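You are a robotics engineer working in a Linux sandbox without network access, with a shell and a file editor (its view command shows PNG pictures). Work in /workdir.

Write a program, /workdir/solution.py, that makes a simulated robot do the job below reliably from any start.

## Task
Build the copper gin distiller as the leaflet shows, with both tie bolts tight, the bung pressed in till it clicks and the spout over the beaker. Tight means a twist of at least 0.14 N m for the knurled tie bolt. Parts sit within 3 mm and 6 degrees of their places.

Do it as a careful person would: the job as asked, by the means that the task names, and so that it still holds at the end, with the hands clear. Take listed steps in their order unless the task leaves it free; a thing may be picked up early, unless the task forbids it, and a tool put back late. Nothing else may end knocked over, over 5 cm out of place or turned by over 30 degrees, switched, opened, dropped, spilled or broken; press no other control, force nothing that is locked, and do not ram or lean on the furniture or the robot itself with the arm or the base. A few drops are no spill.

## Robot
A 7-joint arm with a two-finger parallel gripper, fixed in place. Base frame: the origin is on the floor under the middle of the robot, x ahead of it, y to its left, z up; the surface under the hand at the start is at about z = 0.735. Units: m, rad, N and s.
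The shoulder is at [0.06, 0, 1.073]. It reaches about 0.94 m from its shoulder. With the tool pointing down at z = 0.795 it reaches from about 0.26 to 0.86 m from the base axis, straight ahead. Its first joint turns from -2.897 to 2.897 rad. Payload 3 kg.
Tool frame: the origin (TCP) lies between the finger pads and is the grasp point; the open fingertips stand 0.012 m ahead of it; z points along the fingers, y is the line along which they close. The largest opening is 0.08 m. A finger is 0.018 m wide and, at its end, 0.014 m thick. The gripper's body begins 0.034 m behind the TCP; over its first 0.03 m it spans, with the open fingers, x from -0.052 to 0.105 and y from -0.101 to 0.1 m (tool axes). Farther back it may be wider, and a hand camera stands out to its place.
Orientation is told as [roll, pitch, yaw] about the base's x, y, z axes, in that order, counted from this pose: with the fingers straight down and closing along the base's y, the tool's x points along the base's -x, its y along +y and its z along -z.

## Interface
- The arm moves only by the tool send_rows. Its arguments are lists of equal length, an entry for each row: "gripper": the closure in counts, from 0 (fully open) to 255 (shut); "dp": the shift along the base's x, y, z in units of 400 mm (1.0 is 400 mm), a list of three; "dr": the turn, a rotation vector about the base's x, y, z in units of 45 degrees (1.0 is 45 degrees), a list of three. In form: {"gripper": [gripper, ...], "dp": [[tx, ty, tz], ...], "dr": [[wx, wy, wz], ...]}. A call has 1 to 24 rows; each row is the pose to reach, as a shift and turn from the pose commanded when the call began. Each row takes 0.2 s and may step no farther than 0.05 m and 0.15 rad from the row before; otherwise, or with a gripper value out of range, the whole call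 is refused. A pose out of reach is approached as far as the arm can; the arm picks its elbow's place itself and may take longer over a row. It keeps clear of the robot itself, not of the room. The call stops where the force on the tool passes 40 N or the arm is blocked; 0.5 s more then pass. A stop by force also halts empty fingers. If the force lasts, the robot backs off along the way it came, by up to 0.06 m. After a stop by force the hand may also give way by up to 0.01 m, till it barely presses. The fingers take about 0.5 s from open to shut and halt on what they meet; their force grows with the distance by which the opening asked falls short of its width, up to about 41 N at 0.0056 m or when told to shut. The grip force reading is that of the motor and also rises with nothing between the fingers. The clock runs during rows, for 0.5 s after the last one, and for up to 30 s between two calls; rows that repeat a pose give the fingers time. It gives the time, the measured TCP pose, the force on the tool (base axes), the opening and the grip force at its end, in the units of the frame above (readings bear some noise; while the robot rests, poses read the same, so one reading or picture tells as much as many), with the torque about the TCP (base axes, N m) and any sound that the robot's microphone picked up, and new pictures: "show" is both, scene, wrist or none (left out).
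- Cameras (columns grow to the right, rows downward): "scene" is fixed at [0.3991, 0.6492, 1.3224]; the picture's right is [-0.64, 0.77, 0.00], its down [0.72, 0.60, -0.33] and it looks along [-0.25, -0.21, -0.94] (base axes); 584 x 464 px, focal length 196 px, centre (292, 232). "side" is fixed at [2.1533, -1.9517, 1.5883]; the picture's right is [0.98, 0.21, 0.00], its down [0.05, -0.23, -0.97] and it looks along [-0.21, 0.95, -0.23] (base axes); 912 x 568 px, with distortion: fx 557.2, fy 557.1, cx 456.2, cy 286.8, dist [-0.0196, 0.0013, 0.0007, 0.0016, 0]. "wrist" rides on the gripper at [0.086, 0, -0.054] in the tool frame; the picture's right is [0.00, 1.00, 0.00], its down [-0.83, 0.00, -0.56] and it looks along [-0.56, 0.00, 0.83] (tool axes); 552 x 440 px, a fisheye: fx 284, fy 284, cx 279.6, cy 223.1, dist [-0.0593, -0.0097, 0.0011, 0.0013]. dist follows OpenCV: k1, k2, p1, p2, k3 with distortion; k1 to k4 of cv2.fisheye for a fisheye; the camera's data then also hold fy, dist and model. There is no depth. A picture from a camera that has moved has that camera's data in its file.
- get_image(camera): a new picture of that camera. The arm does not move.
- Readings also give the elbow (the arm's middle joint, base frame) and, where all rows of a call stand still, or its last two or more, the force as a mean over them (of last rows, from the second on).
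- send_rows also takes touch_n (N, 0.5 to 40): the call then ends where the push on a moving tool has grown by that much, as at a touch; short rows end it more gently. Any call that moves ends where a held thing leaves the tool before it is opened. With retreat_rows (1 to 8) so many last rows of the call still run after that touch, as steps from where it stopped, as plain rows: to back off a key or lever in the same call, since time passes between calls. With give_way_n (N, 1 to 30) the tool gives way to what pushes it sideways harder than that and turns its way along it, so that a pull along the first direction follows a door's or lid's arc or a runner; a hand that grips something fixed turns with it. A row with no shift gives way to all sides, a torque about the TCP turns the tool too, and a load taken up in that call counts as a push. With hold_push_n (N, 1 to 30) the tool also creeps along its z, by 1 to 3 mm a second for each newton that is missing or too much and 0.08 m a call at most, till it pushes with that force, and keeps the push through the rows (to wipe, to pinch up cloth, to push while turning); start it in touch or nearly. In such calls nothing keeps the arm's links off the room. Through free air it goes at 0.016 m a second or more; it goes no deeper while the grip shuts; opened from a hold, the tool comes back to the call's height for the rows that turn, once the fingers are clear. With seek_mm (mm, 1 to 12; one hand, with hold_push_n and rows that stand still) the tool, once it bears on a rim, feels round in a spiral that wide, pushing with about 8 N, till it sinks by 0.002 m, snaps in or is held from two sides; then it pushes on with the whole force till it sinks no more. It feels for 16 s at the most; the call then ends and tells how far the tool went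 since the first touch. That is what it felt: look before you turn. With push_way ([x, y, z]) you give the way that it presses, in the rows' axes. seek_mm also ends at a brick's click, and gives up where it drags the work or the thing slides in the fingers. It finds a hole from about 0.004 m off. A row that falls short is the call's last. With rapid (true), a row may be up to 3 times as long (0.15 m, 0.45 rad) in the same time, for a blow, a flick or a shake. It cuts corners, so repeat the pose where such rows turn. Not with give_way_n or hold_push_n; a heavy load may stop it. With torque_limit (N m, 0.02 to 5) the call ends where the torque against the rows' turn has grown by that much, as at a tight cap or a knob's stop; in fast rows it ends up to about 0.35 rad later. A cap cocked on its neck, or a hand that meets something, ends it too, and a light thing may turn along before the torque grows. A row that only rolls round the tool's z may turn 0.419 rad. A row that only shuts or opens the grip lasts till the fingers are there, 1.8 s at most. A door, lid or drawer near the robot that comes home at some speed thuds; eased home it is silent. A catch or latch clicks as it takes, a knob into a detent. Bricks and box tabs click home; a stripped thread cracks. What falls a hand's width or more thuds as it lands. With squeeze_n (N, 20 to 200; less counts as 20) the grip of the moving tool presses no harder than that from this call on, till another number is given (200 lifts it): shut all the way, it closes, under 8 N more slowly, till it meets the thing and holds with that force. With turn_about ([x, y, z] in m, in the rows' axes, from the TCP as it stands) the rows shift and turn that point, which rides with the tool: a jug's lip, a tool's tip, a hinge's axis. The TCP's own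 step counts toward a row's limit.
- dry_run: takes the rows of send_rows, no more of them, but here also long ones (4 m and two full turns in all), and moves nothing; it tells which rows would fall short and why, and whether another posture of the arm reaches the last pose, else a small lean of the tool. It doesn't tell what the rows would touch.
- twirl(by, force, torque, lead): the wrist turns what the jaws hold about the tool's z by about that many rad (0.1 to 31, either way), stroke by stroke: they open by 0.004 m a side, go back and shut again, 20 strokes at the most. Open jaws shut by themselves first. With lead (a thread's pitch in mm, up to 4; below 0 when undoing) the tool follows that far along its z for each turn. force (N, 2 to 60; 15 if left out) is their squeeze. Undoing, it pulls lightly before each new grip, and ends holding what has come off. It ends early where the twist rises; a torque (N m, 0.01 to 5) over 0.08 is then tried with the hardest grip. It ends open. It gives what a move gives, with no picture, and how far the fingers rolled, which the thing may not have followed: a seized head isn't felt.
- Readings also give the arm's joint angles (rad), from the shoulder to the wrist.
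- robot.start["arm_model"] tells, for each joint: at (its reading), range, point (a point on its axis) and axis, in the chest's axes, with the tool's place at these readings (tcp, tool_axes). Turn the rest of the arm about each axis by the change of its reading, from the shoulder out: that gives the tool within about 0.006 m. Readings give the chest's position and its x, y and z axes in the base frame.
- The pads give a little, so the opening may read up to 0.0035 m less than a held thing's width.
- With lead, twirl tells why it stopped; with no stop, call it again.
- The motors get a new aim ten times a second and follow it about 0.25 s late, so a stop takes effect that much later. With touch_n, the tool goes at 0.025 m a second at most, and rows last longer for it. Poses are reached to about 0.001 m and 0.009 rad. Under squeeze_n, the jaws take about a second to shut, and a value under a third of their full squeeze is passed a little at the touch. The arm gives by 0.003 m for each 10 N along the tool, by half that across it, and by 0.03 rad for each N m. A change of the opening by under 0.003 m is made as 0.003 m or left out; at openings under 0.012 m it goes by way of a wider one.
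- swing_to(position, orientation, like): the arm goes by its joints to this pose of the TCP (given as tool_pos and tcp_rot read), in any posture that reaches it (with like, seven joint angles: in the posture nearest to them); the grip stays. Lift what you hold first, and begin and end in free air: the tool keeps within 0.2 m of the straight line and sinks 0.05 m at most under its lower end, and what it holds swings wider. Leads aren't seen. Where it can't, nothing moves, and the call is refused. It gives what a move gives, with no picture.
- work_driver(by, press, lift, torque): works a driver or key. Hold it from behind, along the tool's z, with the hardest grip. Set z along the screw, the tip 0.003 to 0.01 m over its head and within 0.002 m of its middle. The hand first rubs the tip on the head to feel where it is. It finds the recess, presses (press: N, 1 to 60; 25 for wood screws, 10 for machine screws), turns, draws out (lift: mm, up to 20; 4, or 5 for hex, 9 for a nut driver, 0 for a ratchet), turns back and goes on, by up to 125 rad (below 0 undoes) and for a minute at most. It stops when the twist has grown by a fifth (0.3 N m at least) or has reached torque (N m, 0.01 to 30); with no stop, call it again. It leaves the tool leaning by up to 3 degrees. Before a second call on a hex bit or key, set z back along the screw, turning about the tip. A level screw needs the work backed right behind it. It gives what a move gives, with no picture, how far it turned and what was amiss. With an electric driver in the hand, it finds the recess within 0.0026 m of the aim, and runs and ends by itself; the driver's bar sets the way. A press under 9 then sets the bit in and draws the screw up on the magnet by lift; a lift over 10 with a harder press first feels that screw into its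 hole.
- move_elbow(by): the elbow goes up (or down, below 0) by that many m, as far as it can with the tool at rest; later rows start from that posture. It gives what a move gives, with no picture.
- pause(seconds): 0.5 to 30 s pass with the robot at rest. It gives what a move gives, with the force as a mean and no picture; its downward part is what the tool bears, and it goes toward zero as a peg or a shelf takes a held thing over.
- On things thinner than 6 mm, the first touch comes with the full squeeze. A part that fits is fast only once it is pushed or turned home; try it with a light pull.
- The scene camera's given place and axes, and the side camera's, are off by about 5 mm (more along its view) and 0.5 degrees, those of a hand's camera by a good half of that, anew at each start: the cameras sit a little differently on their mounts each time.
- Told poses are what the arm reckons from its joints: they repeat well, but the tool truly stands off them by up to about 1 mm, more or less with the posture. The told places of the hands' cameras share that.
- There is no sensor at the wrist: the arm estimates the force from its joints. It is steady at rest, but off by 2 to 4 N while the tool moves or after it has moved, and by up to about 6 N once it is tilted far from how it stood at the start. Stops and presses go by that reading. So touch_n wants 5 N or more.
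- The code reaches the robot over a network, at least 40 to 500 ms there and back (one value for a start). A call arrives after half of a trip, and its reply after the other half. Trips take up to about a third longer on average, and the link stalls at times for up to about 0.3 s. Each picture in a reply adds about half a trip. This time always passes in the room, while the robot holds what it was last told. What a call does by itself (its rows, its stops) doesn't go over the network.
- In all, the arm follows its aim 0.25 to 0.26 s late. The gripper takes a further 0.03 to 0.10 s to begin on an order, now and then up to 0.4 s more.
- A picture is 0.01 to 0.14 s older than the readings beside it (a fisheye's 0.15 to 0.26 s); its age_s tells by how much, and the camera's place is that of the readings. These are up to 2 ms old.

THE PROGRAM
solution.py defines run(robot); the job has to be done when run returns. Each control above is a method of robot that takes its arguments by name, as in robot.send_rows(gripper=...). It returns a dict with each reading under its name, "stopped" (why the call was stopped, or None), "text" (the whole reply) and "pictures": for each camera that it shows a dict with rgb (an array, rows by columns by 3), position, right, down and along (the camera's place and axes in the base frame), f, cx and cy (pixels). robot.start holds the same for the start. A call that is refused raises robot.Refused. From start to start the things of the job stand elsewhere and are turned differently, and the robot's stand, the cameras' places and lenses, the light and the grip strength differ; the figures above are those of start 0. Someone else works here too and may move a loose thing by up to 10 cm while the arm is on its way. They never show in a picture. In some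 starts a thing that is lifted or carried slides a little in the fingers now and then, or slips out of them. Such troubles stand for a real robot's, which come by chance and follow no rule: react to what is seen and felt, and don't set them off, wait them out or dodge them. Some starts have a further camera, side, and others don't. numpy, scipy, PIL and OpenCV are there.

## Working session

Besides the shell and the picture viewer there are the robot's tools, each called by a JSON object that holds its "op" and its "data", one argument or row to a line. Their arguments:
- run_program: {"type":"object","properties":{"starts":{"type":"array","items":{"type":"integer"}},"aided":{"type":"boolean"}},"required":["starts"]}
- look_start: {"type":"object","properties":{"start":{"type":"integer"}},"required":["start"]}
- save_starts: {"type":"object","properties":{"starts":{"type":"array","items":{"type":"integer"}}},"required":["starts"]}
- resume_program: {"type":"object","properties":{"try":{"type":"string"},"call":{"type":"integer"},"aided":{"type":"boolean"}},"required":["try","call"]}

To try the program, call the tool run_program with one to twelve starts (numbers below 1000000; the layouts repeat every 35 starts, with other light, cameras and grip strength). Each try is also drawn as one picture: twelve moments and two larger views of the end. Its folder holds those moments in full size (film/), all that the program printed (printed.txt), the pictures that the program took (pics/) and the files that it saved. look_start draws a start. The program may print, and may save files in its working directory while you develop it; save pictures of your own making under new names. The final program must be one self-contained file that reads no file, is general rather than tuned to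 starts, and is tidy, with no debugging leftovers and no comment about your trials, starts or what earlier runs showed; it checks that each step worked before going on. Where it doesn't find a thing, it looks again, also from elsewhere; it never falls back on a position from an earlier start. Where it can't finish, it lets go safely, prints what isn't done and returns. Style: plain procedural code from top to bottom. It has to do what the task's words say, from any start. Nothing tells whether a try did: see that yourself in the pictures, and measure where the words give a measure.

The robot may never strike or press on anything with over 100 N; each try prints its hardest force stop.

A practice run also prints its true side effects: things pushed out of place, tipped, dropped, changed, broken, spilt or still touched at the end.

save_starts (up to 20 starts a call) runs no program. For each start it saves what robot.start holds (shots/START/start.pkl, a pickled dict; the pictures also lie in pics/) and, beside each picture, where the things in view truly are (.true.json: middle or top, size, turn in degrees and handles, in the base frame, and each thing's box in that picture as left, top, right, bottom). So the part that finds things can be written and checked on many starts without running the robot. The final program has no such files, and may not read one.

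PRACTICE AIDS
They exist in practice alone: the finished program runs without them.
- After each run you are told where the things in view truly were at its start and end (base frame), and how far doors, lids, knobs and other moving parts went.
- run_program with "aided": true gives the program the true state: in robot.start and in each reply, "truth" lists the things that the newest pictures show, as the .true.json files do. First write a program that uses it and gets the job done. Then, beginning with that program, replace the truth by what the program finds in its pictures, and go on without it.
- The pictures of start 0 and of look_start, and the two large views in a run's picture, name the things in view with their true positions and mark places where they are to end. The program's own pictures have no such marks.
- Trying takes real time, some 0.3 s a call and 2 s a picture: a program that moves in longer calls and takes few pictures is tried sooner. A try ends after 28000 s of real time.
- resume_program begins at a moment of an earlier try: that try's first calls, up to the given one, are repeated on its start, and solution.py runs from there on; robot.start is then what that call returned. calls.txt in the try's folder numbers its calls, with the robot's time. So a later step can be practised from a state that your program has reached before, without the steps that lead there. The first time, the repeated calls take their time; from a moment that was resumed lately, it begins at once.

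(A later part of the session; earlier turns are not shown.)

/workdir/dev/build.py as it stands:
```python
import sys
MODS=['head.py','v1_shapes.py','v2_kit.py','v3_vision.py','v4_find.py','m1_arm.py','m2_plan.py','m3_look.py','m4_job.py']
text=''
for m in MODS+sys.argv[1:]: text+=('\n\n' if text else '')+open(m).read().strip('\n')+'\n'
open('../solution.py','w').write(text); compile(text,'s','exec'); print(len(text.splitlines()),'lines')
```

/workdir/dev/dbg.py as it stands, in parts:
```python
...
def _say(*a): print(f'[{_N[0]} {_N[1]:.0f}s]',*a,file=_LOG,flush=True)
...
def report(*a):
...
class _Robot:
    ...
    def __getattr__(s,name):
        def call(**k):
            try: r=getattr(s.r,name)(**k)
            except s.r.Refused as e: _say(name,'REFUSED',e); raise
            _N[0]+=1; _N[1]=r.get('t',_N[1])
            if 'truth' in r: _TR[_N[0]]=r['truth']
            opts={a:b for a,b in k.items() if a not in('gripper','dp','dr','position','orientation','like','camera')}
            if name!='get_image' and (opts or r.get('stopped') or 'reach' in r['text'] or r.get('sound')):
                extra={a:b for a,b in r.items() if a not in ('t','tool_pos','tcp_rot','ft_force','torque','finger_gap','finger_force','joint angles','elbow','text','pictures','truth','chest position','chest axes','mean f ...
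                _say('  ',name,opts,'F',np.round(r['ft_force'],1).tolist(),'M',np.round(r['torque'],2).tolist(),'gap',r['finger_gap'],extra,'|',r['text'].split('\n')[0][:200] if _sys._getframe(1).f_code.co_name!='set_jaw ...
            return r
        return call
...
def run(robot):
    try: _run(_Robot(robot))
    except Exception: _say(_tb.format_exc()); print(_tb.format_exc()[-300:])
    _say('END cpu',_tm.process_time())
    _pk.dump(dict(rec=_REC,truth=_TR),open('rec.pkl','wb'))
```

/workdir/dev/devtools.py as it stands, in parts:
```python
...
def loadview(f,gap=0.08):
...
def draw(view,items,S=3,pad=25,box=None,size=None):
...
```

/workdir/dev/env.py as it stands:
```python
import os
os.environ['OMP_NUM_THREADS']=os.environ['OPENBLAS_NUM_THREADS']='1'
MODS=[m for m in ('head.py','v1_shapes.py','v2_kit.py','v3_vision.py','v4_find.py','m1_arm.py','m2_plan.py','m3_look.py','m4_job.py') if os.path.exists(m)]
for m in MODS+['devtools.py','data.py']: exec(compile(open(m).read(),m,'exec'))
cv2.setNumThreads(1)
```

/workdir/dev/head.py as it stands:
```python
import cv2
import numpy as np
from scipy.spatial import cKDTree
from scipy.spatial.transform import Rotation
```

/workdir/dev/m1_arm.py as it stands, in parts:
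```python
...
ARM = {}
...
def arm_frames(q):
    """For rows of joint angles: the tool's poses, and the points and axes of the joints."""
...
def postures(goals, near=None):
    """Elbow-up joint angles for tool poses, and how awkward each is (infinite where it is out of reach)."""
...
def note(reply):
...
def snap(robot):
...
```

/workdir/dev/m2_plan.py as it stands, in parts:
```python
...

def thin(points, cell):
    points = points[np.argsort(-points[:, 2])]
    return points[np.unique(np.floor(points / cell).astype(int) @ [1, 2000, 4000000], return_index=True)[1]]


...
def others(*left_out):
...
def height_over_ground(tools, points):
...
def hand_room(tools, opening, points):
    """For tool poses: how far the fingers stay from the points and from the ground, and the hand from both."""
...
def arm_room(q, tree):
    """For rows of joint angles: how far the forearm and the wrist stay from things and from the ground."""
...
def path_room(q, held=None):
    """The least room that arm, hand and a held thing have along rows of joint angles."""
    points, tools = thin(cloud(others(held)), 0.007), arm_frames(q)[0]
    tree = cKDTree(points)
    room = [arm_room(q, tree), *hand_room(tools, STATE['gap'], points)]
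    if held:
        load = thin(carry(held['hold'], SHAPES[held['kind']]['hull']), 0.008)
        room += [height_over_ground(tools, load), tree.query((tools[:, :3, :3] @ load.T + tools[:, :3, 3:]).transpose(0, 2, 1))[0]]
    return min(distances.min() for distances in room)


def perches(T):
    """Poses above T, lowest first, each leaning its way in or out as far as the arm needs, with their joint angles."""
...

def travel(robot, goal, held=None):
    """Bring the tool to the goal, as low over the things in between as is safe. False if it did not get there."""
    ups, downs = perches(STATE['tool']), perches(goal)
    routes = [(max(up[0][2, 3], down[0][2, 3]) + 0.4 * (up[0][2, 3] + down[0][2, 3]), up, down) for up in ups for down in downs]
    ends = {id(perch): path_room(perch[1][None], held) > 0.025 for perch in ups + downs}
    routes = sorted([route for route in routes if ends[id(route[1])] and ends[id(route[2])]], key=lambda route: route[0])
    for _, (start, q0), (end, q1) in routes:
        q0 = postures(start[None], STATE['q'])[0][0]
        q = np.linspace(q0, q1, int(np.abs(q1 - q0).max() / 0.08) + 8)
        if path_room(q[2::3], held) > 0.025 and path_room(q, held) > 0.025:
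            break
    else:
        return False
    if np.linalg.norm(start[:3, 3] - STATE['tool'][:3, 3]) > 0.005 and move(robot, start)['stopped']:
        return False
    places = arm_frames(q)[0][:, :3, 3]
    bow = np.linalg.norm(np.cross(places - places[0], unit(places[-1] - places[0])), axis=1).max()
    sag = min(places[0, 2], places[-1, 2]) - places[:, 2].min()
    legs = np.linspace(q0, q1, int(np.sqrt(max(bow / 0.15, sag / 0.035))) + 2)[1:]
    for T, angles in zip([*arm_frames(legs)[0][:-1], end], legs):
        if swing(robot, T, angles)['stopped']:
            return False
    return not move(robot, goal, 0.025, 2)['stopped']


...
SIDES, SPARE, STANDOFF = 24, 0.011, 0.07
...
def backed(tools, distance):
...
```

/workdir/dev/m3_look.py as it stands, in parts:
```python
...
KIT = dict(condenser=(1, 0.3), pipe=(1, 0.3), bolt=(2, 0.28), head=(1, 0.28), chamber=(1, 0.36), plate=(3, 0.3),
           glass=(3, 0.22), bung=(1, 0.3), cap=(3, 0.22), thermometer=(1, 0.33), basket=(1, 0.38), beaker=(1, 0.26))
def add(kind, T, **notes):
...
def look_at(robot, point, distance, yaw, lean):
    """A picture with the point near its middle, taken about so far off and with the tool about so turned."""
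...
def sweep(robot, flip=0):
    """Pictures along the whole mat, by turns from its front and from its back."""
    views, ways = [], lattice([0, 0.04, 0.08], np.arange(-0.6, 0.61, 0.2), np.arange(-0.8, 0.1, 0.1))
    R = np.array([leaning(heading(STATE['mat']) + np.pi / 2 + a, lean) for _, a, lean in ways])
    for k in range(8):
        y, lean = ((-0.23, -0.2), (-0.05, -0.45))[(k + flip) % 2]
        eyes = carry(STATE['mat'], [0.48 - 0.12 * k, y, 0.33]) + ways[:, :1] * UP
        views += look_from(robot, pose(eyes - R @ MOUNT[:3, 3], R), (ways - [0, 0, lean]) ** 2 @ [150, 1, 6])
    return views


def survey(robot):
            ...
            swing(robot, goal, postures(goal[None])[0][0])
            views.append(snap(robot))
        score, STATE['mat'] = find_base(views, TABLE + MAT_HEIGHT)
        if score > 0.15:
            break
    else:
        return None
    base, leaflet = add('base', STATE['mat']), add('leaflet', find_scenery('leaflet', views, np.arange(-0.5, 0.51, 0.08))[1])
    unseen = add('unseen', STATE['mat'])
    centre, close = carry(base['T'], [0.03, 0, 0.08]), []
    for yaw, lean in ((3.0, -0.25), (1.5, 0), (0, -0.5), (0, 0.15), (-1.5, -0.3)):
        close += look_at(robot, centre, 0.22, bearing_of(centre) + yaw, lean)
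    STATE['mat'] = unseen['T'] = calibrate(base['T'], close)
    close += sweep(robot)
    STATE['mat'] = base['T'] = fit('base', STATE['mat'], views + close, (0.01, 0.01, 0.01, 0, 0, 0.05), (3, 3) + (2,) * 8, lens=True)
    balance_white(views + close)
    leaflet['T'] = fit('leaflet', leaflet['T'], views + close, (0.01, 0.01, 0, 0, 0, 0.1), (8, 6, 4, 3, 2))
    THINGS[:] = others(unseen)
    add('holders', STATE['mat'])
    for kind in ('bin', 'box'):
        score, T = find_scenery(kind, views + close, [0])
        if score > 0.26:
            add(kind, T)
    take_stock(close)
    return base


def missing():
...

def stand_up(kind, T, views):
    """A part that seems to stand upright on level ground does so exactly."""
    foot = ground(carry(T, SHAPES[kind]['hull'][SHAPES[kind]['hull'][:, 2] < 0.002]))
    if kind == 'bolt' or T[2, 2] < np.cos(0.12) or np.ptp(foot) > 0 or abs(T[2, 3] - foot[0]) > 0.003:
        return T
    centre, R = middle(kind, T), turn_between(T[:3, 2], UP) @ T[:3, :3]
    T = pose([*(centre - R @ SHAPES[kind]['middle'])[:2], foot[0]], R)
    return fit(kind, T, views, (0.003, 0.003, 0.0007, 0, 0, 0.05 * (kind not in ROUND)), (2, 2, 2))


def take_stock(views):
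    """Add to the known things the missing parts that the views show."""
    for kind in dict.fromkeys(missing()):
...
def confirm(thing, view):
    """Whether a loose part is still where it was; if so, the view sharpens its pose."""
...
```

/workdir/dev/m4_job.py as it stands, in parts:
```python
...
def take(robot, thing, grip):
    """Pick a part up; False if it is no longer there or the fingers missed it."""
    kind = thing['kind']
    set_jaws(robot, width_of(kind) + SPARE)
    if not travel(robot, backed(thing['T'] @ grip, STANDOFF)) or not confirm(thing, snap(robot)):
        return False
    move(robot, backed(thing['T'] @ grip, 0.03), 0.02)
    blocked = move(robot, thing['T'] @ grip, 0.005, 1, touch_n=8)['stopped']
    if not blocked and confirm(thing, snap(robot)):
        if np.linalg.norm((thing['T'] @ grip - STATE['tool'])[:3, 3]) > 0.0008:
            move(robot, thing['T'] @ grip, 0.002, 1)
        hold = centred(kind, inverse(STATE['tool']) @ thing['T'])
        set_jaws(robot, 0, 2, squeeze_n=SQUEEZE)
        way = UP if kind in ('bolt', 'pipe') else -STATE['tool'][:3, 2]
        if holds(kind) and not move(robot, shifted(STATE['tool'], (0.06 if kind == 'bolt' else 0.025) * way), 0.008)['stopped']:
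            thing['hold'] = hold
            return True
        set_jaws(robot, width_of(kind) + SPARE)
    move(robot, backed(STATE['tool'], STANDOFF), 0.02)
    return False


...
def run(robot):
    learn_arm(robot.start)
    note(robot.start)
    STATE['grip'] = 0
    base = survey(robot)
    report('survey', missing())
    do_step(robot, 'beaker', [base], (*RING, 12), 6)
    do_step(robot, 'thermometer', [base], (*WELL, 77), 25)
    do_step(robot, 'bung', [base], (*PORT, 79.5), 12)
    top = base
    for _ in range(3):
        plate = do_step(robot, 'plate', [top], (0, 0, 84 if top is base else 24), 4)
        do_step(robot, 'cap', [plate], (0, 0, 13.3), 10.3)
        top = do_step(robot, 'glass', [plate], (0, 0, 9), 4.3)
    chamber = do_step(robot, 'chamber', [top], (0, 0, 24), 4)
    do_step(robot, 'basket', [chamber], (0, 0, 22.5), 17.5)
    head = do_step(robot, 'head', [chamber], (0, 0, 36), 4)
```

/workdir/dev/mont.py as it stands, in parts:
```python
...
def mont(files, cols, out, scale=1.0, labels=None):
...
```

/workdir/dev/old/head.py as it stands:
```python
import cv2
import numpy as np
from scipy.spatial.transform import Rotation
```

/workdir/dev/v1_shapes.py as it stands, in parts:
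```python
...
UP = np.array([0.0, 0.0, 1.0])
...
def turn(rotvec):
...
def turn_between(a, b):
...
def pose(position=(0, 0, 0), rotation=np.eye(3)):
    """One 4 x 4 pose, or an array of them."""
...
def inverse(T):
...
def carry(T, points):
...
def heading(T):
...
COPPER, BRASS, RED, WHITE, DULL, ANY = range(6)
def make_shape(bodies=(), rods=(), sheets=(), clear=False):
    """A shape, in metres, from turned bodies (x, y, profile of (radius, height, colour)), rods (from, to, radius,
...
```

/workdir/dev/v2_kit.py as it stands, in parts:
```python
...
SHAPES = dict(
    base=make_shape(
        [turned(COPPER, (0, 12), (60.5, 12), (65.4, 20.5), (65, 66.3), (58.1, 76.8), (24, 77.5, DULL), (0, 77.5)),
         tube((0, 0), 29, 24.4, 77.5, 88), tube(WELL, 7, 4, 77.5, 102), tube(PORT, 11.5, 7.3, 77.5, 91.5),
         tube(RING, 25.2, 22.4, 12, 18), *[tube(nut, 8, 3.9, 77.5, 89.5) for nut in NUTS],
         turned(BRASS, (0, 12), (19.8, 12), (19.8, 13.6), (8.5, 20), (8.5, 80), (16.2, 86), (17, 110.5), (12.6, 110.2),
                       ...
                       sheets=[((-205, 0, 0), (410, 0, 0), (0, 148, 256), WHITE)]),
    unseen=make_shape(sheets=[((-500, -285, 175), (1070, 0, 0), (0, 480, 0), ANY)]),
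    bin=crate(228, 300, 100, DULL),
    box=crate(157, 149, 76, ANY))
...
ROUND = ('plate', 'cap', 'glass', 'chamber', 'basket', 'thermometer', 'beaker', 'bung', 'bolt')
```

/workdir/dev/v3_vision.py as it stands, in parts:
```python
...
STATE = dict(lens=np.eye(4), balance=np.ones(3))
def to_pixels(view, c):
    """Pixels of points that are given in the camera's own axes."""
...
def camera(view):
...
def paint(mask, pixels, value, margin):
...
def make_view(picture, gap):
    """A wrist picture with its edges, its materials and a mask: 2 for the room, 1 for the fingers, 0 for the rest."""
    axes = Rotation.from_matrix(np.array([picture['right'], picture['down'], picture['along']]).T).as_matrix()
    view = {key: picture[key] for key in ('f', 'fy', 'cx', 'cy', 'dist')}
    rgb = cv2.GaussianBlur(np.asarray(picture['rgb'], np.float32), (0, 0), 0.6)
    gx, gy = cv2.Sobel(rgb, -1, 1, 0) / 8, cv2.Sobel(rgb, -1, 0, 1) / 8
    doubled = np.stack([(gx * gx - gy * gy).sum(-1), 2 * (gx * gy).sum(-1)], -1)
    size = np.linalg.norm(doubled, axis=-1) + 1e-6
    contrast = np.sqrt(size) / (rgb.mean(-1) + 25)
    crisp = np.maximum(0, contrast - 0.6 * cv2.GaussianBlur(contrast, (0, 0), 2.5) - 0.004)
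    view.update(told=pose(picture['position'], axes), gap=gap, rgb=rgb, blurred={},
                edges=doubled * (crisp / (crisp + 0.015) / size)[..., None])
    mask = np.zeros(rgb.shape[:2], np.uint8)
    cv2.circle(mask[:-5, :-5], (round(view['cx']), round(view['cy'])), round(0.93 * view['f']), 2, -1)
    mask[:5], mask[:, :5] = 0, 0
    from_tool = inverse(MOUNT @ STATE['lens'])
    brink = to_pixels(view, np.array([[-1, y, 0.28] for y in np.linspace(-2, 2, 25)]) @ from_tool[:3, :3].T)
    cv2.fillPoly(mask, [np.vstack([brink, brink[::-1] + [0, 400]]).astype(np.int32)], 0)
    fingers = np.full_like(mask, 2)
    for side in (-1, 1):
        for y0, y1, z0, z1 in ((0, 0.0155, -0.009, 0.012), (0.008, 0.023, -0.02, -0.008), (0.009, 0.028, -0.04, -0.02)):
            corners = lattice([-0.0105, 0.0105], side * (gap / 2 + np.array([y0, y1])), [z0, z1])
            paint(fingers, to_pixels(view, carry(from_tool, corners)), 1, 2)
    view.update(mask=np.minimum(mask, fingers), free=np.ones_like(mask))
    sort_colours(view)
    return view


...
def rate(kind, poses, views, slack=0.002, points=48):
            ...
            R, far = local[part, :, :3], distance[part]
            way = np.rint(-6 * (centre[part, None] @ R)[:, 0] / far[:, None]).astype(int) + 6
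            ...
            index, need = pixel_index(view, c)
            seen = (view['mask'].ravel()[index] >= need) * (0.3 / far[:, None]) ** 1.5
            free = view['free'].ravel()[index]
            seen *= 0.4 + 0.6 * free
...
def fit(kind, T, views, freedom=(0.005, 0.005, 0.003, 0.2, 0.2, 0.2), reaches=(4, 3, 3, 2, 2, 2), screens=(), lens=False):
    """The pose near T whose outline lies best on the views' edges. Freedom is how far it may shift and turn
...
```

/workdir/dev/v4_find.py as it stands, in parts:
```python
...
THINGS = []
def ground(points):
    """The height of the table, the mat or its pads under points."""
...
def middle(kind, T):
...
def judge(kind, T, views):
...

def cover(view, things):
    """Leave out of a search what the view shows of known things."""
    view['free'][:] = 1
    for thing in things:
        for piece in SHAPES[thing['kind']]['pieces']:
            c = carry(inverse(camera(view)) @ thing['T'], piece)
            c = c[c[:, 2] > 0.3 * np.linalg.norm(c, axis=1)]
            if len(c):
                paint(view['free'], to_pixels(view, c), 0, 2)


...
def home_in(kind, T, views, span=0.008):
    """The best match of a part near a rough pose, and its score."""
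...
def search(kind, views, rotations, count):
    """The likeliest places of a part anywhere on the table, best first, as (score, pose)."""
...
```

View /workdir/runs/009_start3/film.png

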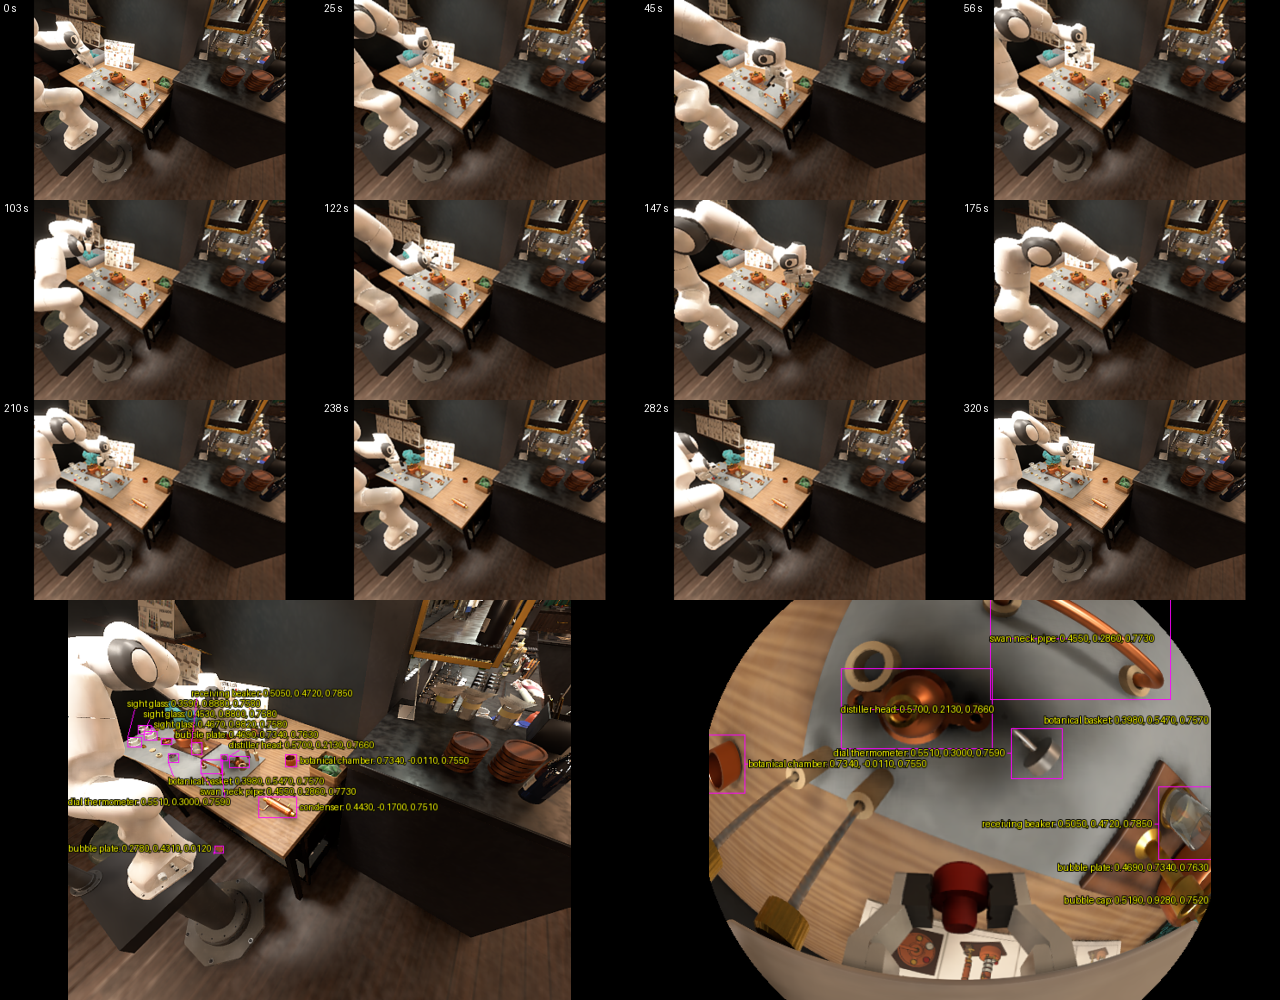

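```bash
cd /workdir/dev; ls ../runs/009_start0/pics | grep wrist.png | tr '\n' ' '; grep get_image ../runs/009_start0/calls.txt | tr '\n' ';' | cut -c1-600; cat >> devtools.py <<'E'
class Run:
    def __init__(s,name):
        s.dir=f'../runs/{name}'; d=pickle.load(open(s.dir+'/rec.pkl','rb')); s.rec=d['rec']; s.truth=d['truth']
        s.files=sorted(glob.glob(s.dir+'/pics/*_wrist.png'),key=lambda f:int(f.split('/')[-1].split('_')[0]))[1:]
        s.calls=[int(l.split()[0]) for l in open(s.dir+'/calls.txt') if 'get_image' in l]
        s.calls=s.calls[len(s.calls)-len(s.files):]
    def view(s,call,gap=0.08): 
        v=loadview(s.files[s.calls.index(call)],gap); v['call']=call; return v
    def load(s,r):
        if 'state' in r: STATE.update(r['state']); ARM.update(r['arm'])
        else: STATE.update(lens=r['lens'],balance=r['balance'],mat=r['mat'],tool=r['tool'],gap=r['gap'])
        THINGS[:]=[dict(t) for t in r['things']]
        if 'state' not in r: return s.view(r['call'],r['gap'])
    def at(s,call): return s.load([r for r in s.rec if r['call']==call and 'state' not in r][-1])
E
cat > tmp.py <<'E'
exec(open('env.py').read())
R=Run('009_start0'); R.load(R.rec[0]); V=[R.view(c) for c in R.calls[3:16]]
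for v in V: cover(v,[t for t in THINGS if t['kind']!='holders'])
B=STATE['mat']
for sc,T in search('bolt',V,B[None,:3,:3],5): print(round(sc,2),(carry(inverse(B),T[:3,3])*1000).round(1),T[2,2].round(4))
for x in (.4,.46):
    sc,T=home_in('bolt',B@pose([x,.05,0]),V); print('home',round(sc,2),(carry(inverse(B),T[:3,3])*1000).round(1),T[2,2].round(4))
mont([draw(v,[('bolt',B@pose([x,.05,0])) for x in (.4,.46)],box=(0,0,552,440),S=1) for v in V[5:11]],3,'m1.png')
E
python tmp.py
```

```text
000_wrist.png 003_wrist.png 006_wrist.png 008_wrist.png 013_wrist.png 017_wrist.png 021_wrist.png 025_wrist.png 028_wrist.png 033_wrist.png 036_wrist.png 040_wrist.png 044_wrist.png 047_wrist.png 051_wrist.png 055_wrist.png 058_wrist.png 064_wrist.png 068_wrist.png 073_wrist.png 076_wrist.png 080_wrist.png 085_wrist.png 088_wrist.png 3 4.5 s get_image;5 7.4 s get_image;7 10.4 s get_image;11 22.6 s get_image;14 27.6 s get_image;17 32.7 s get_image;20 37.3 s get_image;23 42.2 s get_image;26 48.5 s get_image;29 52.3 s get_image;32 56.9 s get_image;35 61.0 s get_image;38 65.2 s get_image;41 69.7 s get_image;44 75.0 s get_image;47 79.9 s get_image;51 116.6 s get_image;54 120.6 s get_image;58 126.2 s get_image;61 131.1 s get_image;64 138.1 s get_image;68 144.8 s get_image;71 148.9 s get_image;
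0.17 [398.6  60.1  -0.7] 0.9983
0.13 [403.3  42.6  -1.7] 0.9971
0.05 [-477.7 -249.1    5.8] 0.9973
0.03 [-329.1  191.5    1.6] 0.9979
0.03 [-492.5 -278.7    9.3] 0.9965
home 0.17 [399.1  60.   -0.1] 0.9979
home 0.02 [450.2  48.6   4.4] 0.9975
```

View /workdir/dev/m1.png

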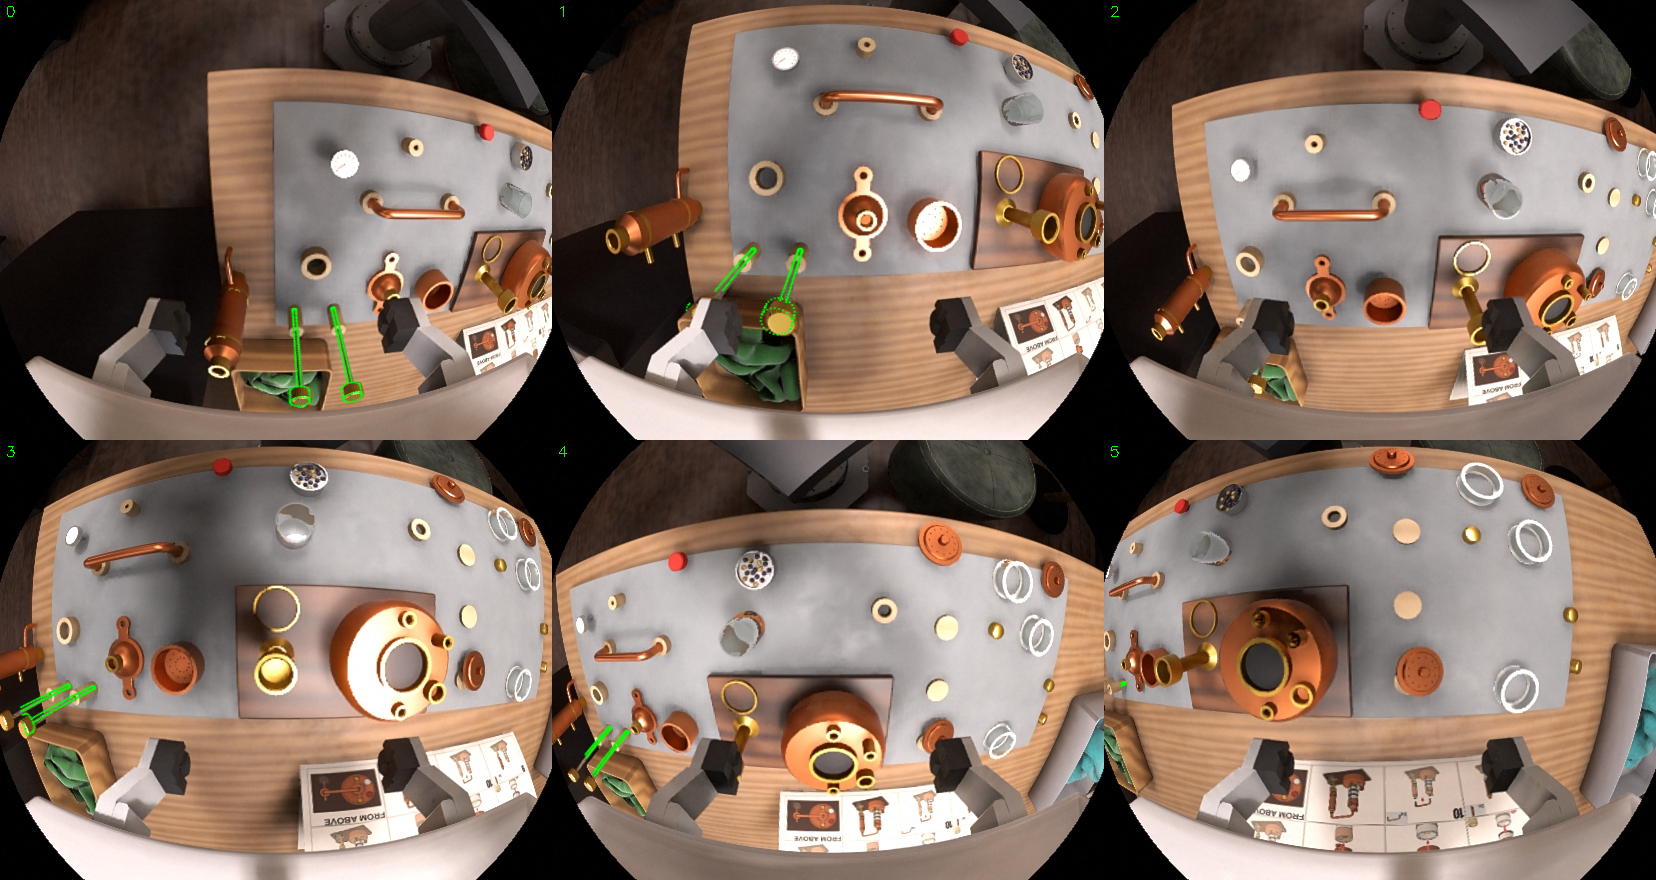

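```bash
cd /workdir/dev; cat > ed.py <<'E'
def sub(f,old,new,n=1):
    s=open(f).read()
    assert s.count(old)>=1,(f,old)
    assert n!=1 or s.count(old)==1,(f,'many',old)
    open(f,'w').write(s.replace(old,new))
def put(f,name,text):
    """replace top-level function name by text (or append)"""
    import re
    s=open(f).read(); m=re.search(rf'^def {name}\(',s,re.M)
    text=text.strip('\n')+'\n'
    if not m: s=s.rstrip('\n')+'\n\n\n'+text
    else:
        e=re.search(r'\n\n\n(?=\S)',s[m.start():])
        s=s[:m.start()]+text+(s[m.start()+e.start()+1:] if e else '')
    open(f,'w').write(s)
def drop(f,name):
    import re
    s=open(f).read(); m=re.search(rf'^def {name}\(',s,re.M); e=re.search(r'\n\n\n(?=\S)',s[m.start():])
    open(f,'w').write(s[:m.start()]+s[m.start()+e.end():] if e else s[:m.start()].rstrip('\n')+'\n')
E
python - <<'E'
from ed import *
sub('v3_vision.py',"free = view['free'].ravel()[index]","free = view['known'].ravel()[index] > far[:, None]")
sub('v3_vision.py',"free=np.ones_like(mask))","known=np.full(mask.shape, 9, np.float32))")
put('v4_find.py','cover','''
def cover(view, things):
    """Note how far off the view shows known things, so that a search skips what is not well in front of them."""
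    view['known'][:] = 9
    pieces = [carry(inverse(camera(view)) @ thing['T'], piece) for thing in things for piece in SHAPES[thing['kind']]['pieces']]
    pieces = [c[c[:, 2] > 0.3 * np.linalg.norm(c, axis=1)] for c in pieces]
    for distance, c in sorted([(np.linalg.norm(c, axis=1).min(), c) for c in pieces if len(c)], key=lambda entry: -entry[0]):
        paint(view['known'], to_pixels(view, c), float(distance) - 0.04, 2)
''')
sub('v2_kit.py',"    unseen=make_shape(sheets=[((-500, -285, 175), (1070, 0, 0), (0, 480, 0), ANY)]),\n","")
put('m1_arm.py','move','''
def follow(robot, path, **options):
    """Take the tool through a row of poses; the last reply tells whether something stopped it."""
    for poses in np.array_split(path, (len(path) + 19) // 20):
        shifts = poses[:, :3, 3] - STATE['tool'][:3, 3]
        twists = Rotation.from_matrix(poses[:, :3, :3] @ STATE['tool'][:3, :3].T).as_rotvec()
        reply = note(robot.send_rows(gripper=[STATE['grip']] * len(poses), dp=(shifts / 0.4).tolist(),
                                     dr=(twists / (np.pi / 4)).tolist(), **options))
        if reply['stopped'] or 'out of reach' in reply['text']:
            return {**reply, 'stopped': reply['stopped'] or 'out of reach'}
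    return reply


def move(robot, goal, stride=0.04, rest=0, **options):
    """Take the tool straight to the goal, by rows of that stride, and let it rest there for some more."""
    start = STATE['tool']
    shift, twist = goal[:3, 3] - start[:3, 3], Rotation.from_matrix(goal[:3, :3] @ start[:3, :3].T).as_rotvec()
    rows = int(max(np.linalg.norm(shift) / stride, np.linalg.norm(twist) / min(0.13, 15 * stride))) + 1
    shares = np.minimum(1, np.arange(1, rows + rest + 1) / rows)[:, None]
    return follow(robot, pose(start[:3, 3] + shares * shift, turn(shares * twist) @ start[:3, :3]), **options)
''')
put('m2_plan.py','travel','''
def travel(robot, goal, held=None):
    """Bring the tool to the goal, as low over the things in between as is safe. False if it did not get there."""
    ups, downs = [[perch for perch in perches(T) if path_room(perch[1][None], held) > MARGIN] for T in (STATE['tool'], goal)]
    routes = [(max(up[0][2, 3], down[0][2, 3]) + 0.4 * (up[0][2, 3] + down[0][2, 3]), up, down) for up in ups for down in downs]
    for _, (start, q0), (end, q1) in sorted(routes, key=lambda route: route[0]):
        q = np.linspace(q0 + (np.round((STATE['q'] - q0) / (2 * np.pi)) * 2 * np.pi), q1, 200)
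        tools = arm_frames(q)[0]
        strides = np.maximum(np.linalg.norm(np.diff(tools[:, :3, 3], axis=0), axis=1) / 0.038,
                             np.linalg.norm(np.diff(tools[:, :3, :3], axis=0), axis=(1, 2)) / 0.17)
        rows = np.r_[np.flatnonzero(np.diff(np.cumsum(strides).astype(int))), -1]
        if path_room(q[rows[::-3]], held) > MARGIN and path_room(q[np.r_[rows, (rows[:-1] + np.r_[0, rows[:-2]]) // 2]], held) > MARGIN:
            break
    else:
        return False
    if start[2, 3] > STATE['tool'][2, 3] + 0.005 and move(robot, start)['stopped']:
        return False
    if follow(robot, tools[rows])['stopped']:
        return False
    report('drift', np.round(STATE['q'] - q1, 2).tolist())
    return not move(robot, goal, 0.025, 2)['stopped']
''')
sub('m2_plan.py',"q = np.linspace(q0 + (np.round((STATE['q'] - q0) / (2 * np.pi)) * 2 * np.pi), q1, 200)","q = np.linspace(postures(start[None], STATE['q'])[0][0], q1, 400)")
sub('m2_plan.py',"for _, (start, q0), (end, q1) in","for _, (start, _), (_, q1) in")
sub('m2_plan.py',"path_room(q[np.r_[rows, (rows[:-1] + np.r_[0, rows[:-2]]) // 2]], held)","path_room(np.linspace(q[0], q1, 2 * len(rows) + 1), held)")
sub('m2_plan.py',"def thin(","MARGIN = 0.025\n\n\ndef thin(")
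sub('m2_plan.py',"]])\n\n\nMARGIN","]])\nMARGIN")
sub('m2_plan.py',"""    room = [arm_room(q, tree), *hand_room(tools, STATE['gap'], points)]
""","""    fingers, tips, hand = hand_room(tools, STATE['gap'], points)
    floor = 0.175 * any(kind in ('bolt', 'condenser') and (not held or held['kind'] != kind) for kind in missing())
    room = [arm_room(q, tree), fingers, tips - floor, hand]
""")
sub('m2_plan.py',"room += [height_over_ground(tools, load), tree","room += [height_over_ground(tools, load) - floor, tree")
sub('m2_plan.py',"any(kind in ('bolt', 'condenser') and (not held or held['kind'] != kind) for kind in missing())","bool({'bolt', 'condenser'} & set(missing()))")
sub('m3_look.py',"    unseen = add('unseen', STATE['mat'])\n","")
sub('m3_look.py',"STATE['mat'] = unseen['T'] = calibrate","STATE['mat'] = base['T'] = calibrate")
sub('m3_look.py',"    THINGS[:] = others(unseen)\n","")
sub('m3_look.py',"((-0.23, -0.2), (-0.05, -0.45))","((-0.19, -0.2), (-0.03, -0.45))")
put('m3_look.py','stand_up','''
def stand_up(kind, T, views):
    """A part on level ground stands exactly upright, unless the views clearly show it tilted."""
    centre, R = middle(kind, T), turn_between(T[:3, 2], UP) @ T[:3, :3]
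    upright = pose(centre - R @ SHAPES[kind]['middle'], R)
    foot = ground(carry(upright, SHAPES[kind]['hull'][SHAPES[kind]['hull'][:, 2] < 0.002]))
    if kind == 'bolt' or T[2, 2] < 0.95 or np.ptp(foot) > 0 or abs(upright[2, 3] - foot[0]) > 0.003:
        return T
    upright[2, 3] = foot[0]
    upright = fit(kind, upright, views, (0.003, 0.003, 0.0007, 0, 0, 0.05 * (kind not in ROUND)), (3, 2, 2))
    return upright if judge(kind, upright, views) > 0.8 * judge(kind, T, views) else T
''')
sub('m4_job.py',"    report('survey', missing())\n","    report('survey', missing())\n    assert not missing()\n")
sub('m4_job.py',"""    if not travel(robot, backed(thing['T'] @ grip, STANDOFF)) or not confirm(thing, snap(robot)):
        return False
""","""    assert travel(robot, backed(thing['T'] @ grip, STANDOFF))
    if not confirm(thing, snap(robot)):
        return False
""")
sub('dbg.py',"""'chest axes','mean force') and b is not None}""","""'chest axes','mean force','stopped','stops so far',"joints allow a turn about the tool's z of") and b is not None and not a.startswith('stopped in')}""")
sub('dbg.py',"""extra,'|',r['text'].split('\\n')[0][:200] if _sys._getframe(1).f_code.co_name!='set_jaws' else '')""","""extra or '',(r['stopped'] or '').split(';')[0][:110])""")
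sub('dbg.py',"print(_tb.format_exc()[-300:])","print(_tb.format_exc()[-60:])")
sub('dbg.py',"_say(_tb.format_exc());","_say(*[l for l in _tb.format_exc().splitlines() if '^^' not in l and '~~' not in l and '_tm.' not in l and 'in g' not in l][-7:]);")
E
cat > tmp.py <<'E'
exec(open('env.py').read())
R=Run('009_start0'); R.load(R.rec[0]); V=[R.view(c) for c in R.calls[3:16]]
THINGS[:]=[t for t in THINGS if t['kind'] not in KIT]
take_stock(V); print([(t['kind'],round(t.get('score',0),2)) for t in THINGS],missing())
E
time python tmp.py; python build.py dbg.py
```

```text
[('base', 0), ('leaflet', 0), ('holders', 0), ('bin', 0), ('box', 0), ('condenser', 0.47), ('pipe', 0.48), ('bolt', 0.32), ('head', 0.45), ('chamber', 0.57), ('plate', 0.56), ('plate', 0.54), ('plate', 0.5), ('glass', 0.53), ('glass', 0.51), ('glass', 0.5), ('bung', 0.72), ('cap', 0.48), ('cap', 0.42), ('cap', 0.42), ('thermometer', 0.57), ('basket', 0.5), ('beaker', 0.42)] ['bolt']
1157 lines
real	0m42.184s
user	0m41.517s
sys	0m0.247s
```

```bash
cd /workdir/dev; wc -l head.py v?_*.py m?_*.py dbg.py; python - <<'E'
from ed import *
sub('m3_look.py',"""    close += sweep(robot)
""","""    for yaw in (-0.6, 0.6):
        close += look_at(robot, carry(base['T'], [0.43, 0.05, 0.1]), 0.25, heading(base['T']) + np.pi / 2 + yaw, -0.1)
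    close += sweep(robot)
""")
E
python build.py dbg.py
```

```text
    5 head.py
  147 v1_shapes.py
   40 v2_kit.py
  219 v3_vision.py
  141 v4_find.py
  100 m1_arm.py
  167 m2_plan.py
  133 m3_look.py
  152 m4_job.py
   53 dbg.py
 1157 total
1159 lines
```

{"op": "run_program", "data": {
  "starts": [0,3,5],
  "aided": true
}}

```text
start 0: the program ran to its end; ended at 275 s after 143 calls; force stops 0; side effects: gin bung is still touched; picture: runs/010_start0/film.png
truly, at the start (base frame, m): bubble plate middle [0.243, 0.597, 0.762], turned -120.0 degrees; bubble cap middle [0.036, 0.699, 0.752], turned 97.0 degrees; sight glass middle [0.017, 0.484, 0.758], turned 54.0 degrees; bubble plate middle [-0.064, 0.542, 0.756], turned 139.0 degrees; bubble cap middle [0.073, 0.767, 0.747], turned 97.0 degrees; sight glass middle [0.171, 0.704, 0.758], turned -53.0 degrees; bubble plate middle [0.071, 0.381, 0.753], turned -17.0 degrees; bubble cap middle [0.08, 0.525, 0.752], turned -45.0 degrees; sight glass middle [0.023, 0.582, 0.758], turned -45.0 degrees; botanical chamber middle [0.521, 0.307, 0.764], turned 53.0 degrees; botanical basket middle [0.25, 0.255, 0.757], turned -133.0 degrees; distiller head middle [0.575, 0.242, 0.766], turned -45.0 degrees; condenser middle [0.716, 0.073, 0.822], turned -38.0 degrees; swan neck pipe middle [0.469, 0.165, 0.773], turned -45.0 degrees; dial thermometer middle [0.508, 0.052, 0.762], turned 135.0 degrees; receiving beaker middle [0.314, 0.293, 0.771], turned -44.0 degrees
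truly, at the end (base frame, m): bubble plate middle [0.242, 0.598, 0.762], turned -121.0 degrees; bubble cap middle [0.036, 0.699, 0.752], turned 97.0 degrees; sight glass middle [0.017, 0.484, 0.758], turned 54.0 degrees; bubble plate middle [-0.064, 0.542, 0.756], turned 139.0 degrees; bubble cap middle [0.073, 0.768, 0.747], turned 97.0 degrees; sight glass middle [0.171, 0.704, 0.758], turned -53.0 degrees; bubble plate middle [0.071, 0.38, 0.753], turned -17.0 degrees; bubble cap middle [0.08, 0.525, 0.752], turned -45.0 degrees; sight glass middle [0.023, 0.582, 0.758], turned -45.0 degrees; botanical chamber middle [0.521, 0.307, 0.764], turned 53.0 degrees; botanical basket middle [0.25, 0.255, 0.757], turned -133.0 degrees; distiller head middle [0.575, 0.242, 0.766], turned -45.0 degrees; condenser middle [0.716, 0.073, 0.822], turned -38.0 degrees; swan neck pipe middle [0.469, 0.165, 0.773], turned -45.0 degrees; dial thermometer middle [0.295, 0.478, 0.84], turned -115.0 degrees; receiving beaker middle [0.394, 0.344, 0.785], turned 76.0 degrees
   raise RuntimeError('put ' + kind)
RuntimeError: put bung

start 3: the program ran to its end; ended at 85 s after 53 calls; force stops 0; side effects: none; picture: runs/010_start3/film.png
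truly, at the start (base frame, m): bubble plate middle [0.608, 0.385, 0.763], turned -90.0 degrees; bubble cap middle [0.521, 0.457, 0.752], turned -35.0 degrees; sight glass middle [0.556, 0.638, 0.756], turned -122.0 degrees; bubble plate middle [0.518, 0.385, 0.763], turned -90.0 degrees; bubble cap middle [0.591, 0.566, 0.752], turned -149.0 degrees; sight glass middle [0.52, 0.525, 0.758], turned -176.0 degrees; bubble plate middle [0.318, 0.526, 0.753], turned 37.0 degrees; bubble cap middle [0.428, 0.465, 0.752], turned -90.0 degrees; sight glass middle [0.428, 0.545, 0.758], turned -90.0 degrees; botanical chamber middle [0.69, -0.029, 0.755], turned 97.0 degrees; botanical basket middle [0.424, 0.209, 0.757], turned -10.0 degrees; distiller head middle [0.554, -0.153, 0.766], turned -169.0 degrees; condenser middle [0.43, -0.228, 0.831], turned -150.0 degrees; swan neck pipe middle [0.448, -0.065, 0.773], turned -90.0 degrees; dial thermometer middle [0.568, -0.304, 0.753], turned 60.0 degrees; receiving beaker middle [0.44, 0.041, 0.771], turned -84.0 degrees
truly, at the end (base frame, m): bubble plate middle [0.608, 0.385, 0.763], turned -90.0 degrees; bubble cap middle [0.521, 0.457, 0.752], turned -35.0 degrees; sight glass middle [0.556, 0.638, 0.756], turned -122.0 degrees; bubble plate middle [0.518, 0.385, 0.763], turned -90.0 degrees; bubble cap middle [0.591, 0.566, 0.752], turned -149.0 degrees; sight glass middle [0.52, 0.525, 0.758], turned -176.0 degrees; bubble plate middle [0.318, 0.526, 0.753], turned 37.0 degrees; bubble cap middle [0.428, 0.465, 0.752], turned -90.0 degrees; sight glass middle [0.428, 0.545, 0.758], turned -90.0 degrees; botanical chamber middle [0.69, -0.029, 0.755], turned 97.0 degrees; botanical basket middle [0.424,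 0.209, 0.757], turned -10.0 degrees; distiller head middle [0.554, -0.153, 0.766], turned -169.0 degrees; condenser middle [0.43, -0.228, 0.831], turned -150.0 degrees; swan neck pipe middle [0.448, -0.065, 0.773], turned -90.0 degrees; dial thermometer middle [0.568, -0.304, 0.753], turned 60.0 degrees; receiving beaker middle [0.44, 0.041, 0.771], turned -84.0 degrees
ssert not missing()
           ^^^^^^^^^^^^^
AssertionError

start 5: the program ran to its end; ended at 92 s after 55 calls; force stops 0; side effects: none; picture: runs/010_start5/film.png
truly, at the start (base frame, m): bubble plate middle [0.414, 0.675, 0.752], turned -146.0 degrees; bubble cap middle [0.207, 0.789, 0.752], turned 112.0 degrees; sight glass middle [0.125, 0.742, 0.757], turned -174.0 degrees; bubble plate middle [0.107, 0.481, 0.752], turned 12.0 degrees; bubble cap middle [0.225, 0.735, 0.752], turned 36.0 degrees; sight glass middle [0.193, 0.681, 0.758], turned -45.0 degrees; bubble plate middle [0.389, 0.337, 0.756], turned 148.0 degrees; bubble cap middle [0.186, 0.561, 0.752], turned -45.0 degrees; sight glass middle [0.13, 0.617, 0.758], turned -45.0 degrees; botanical chamber middle [0.639, 0.363, 0.764], turned -45.0 degrees; botanical basket middle [0.485, 0.226, 0.757], turned 50.0 degrees; distiller head middle [0.843, 0.151, 0.757], turned -50.0 degrees; condenser middle [0.584, 0.073, 0.831], turned 93.0 degrees; swan neck pipe middle [0.575, 0.2, 0.773], turned -45.0 degrees; dial thermometer middle [0.686, 0.17, 0.762], turned 6.0 degrees; receiving beaker middle [0.4, 0.182, 0.767], turned -93.0 degrees
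truly, at the end (base frame, m): bubble plate middle [0.414, 0.675, 0.752], turned -146.0 degrees; bubble cap middle [0.207, 0.789, 0.752], turned 112.0 degrees; sight glass middle [0.125, 0.742, 0.757], turned -174.0 degrees; bubble plate middle [0.107, 0.481, 0.752], turned 12.0 degrees; bubble cap middle [0.225, 0.735, 0.752], turned 36.0 degrees; sight glass middle [0.193, 0.681, 0.758], turned -45.0 degrees; bubble plate middle [0.389, 0.337, 0.756], turned 148.0 degrees; bubble cap middle [0.186, 0.561, 0.752], turned -45.0 degrees; sight glass middle [0.13, 0.617, 0.758], turned -45.0 degrees; botanical chamber middle [0.639, 0.363, 0.764], turned -45.0 degrees; botanical basket middle [0.485, 0.226, 0.757], turned 50.0 degrees; distiller head middle [0.843, 0.151, 0.757], turned -50.0 degrees; condenser middle [0.584, 0.073, 0.831], turned 93.0 degrees; swan neck pipe middle [0.575, 0.2, 0.773], turned -45.0 degrees; dial thermometer middle [0.686, 0.17, 0.762], turned 6.0 degrees; receiving beaker middle [0.4, 0.182, 0.767], turned -93.0 degrees
ssert not missing()
           ^^^^^^^^^^^^^
AssertionError
```

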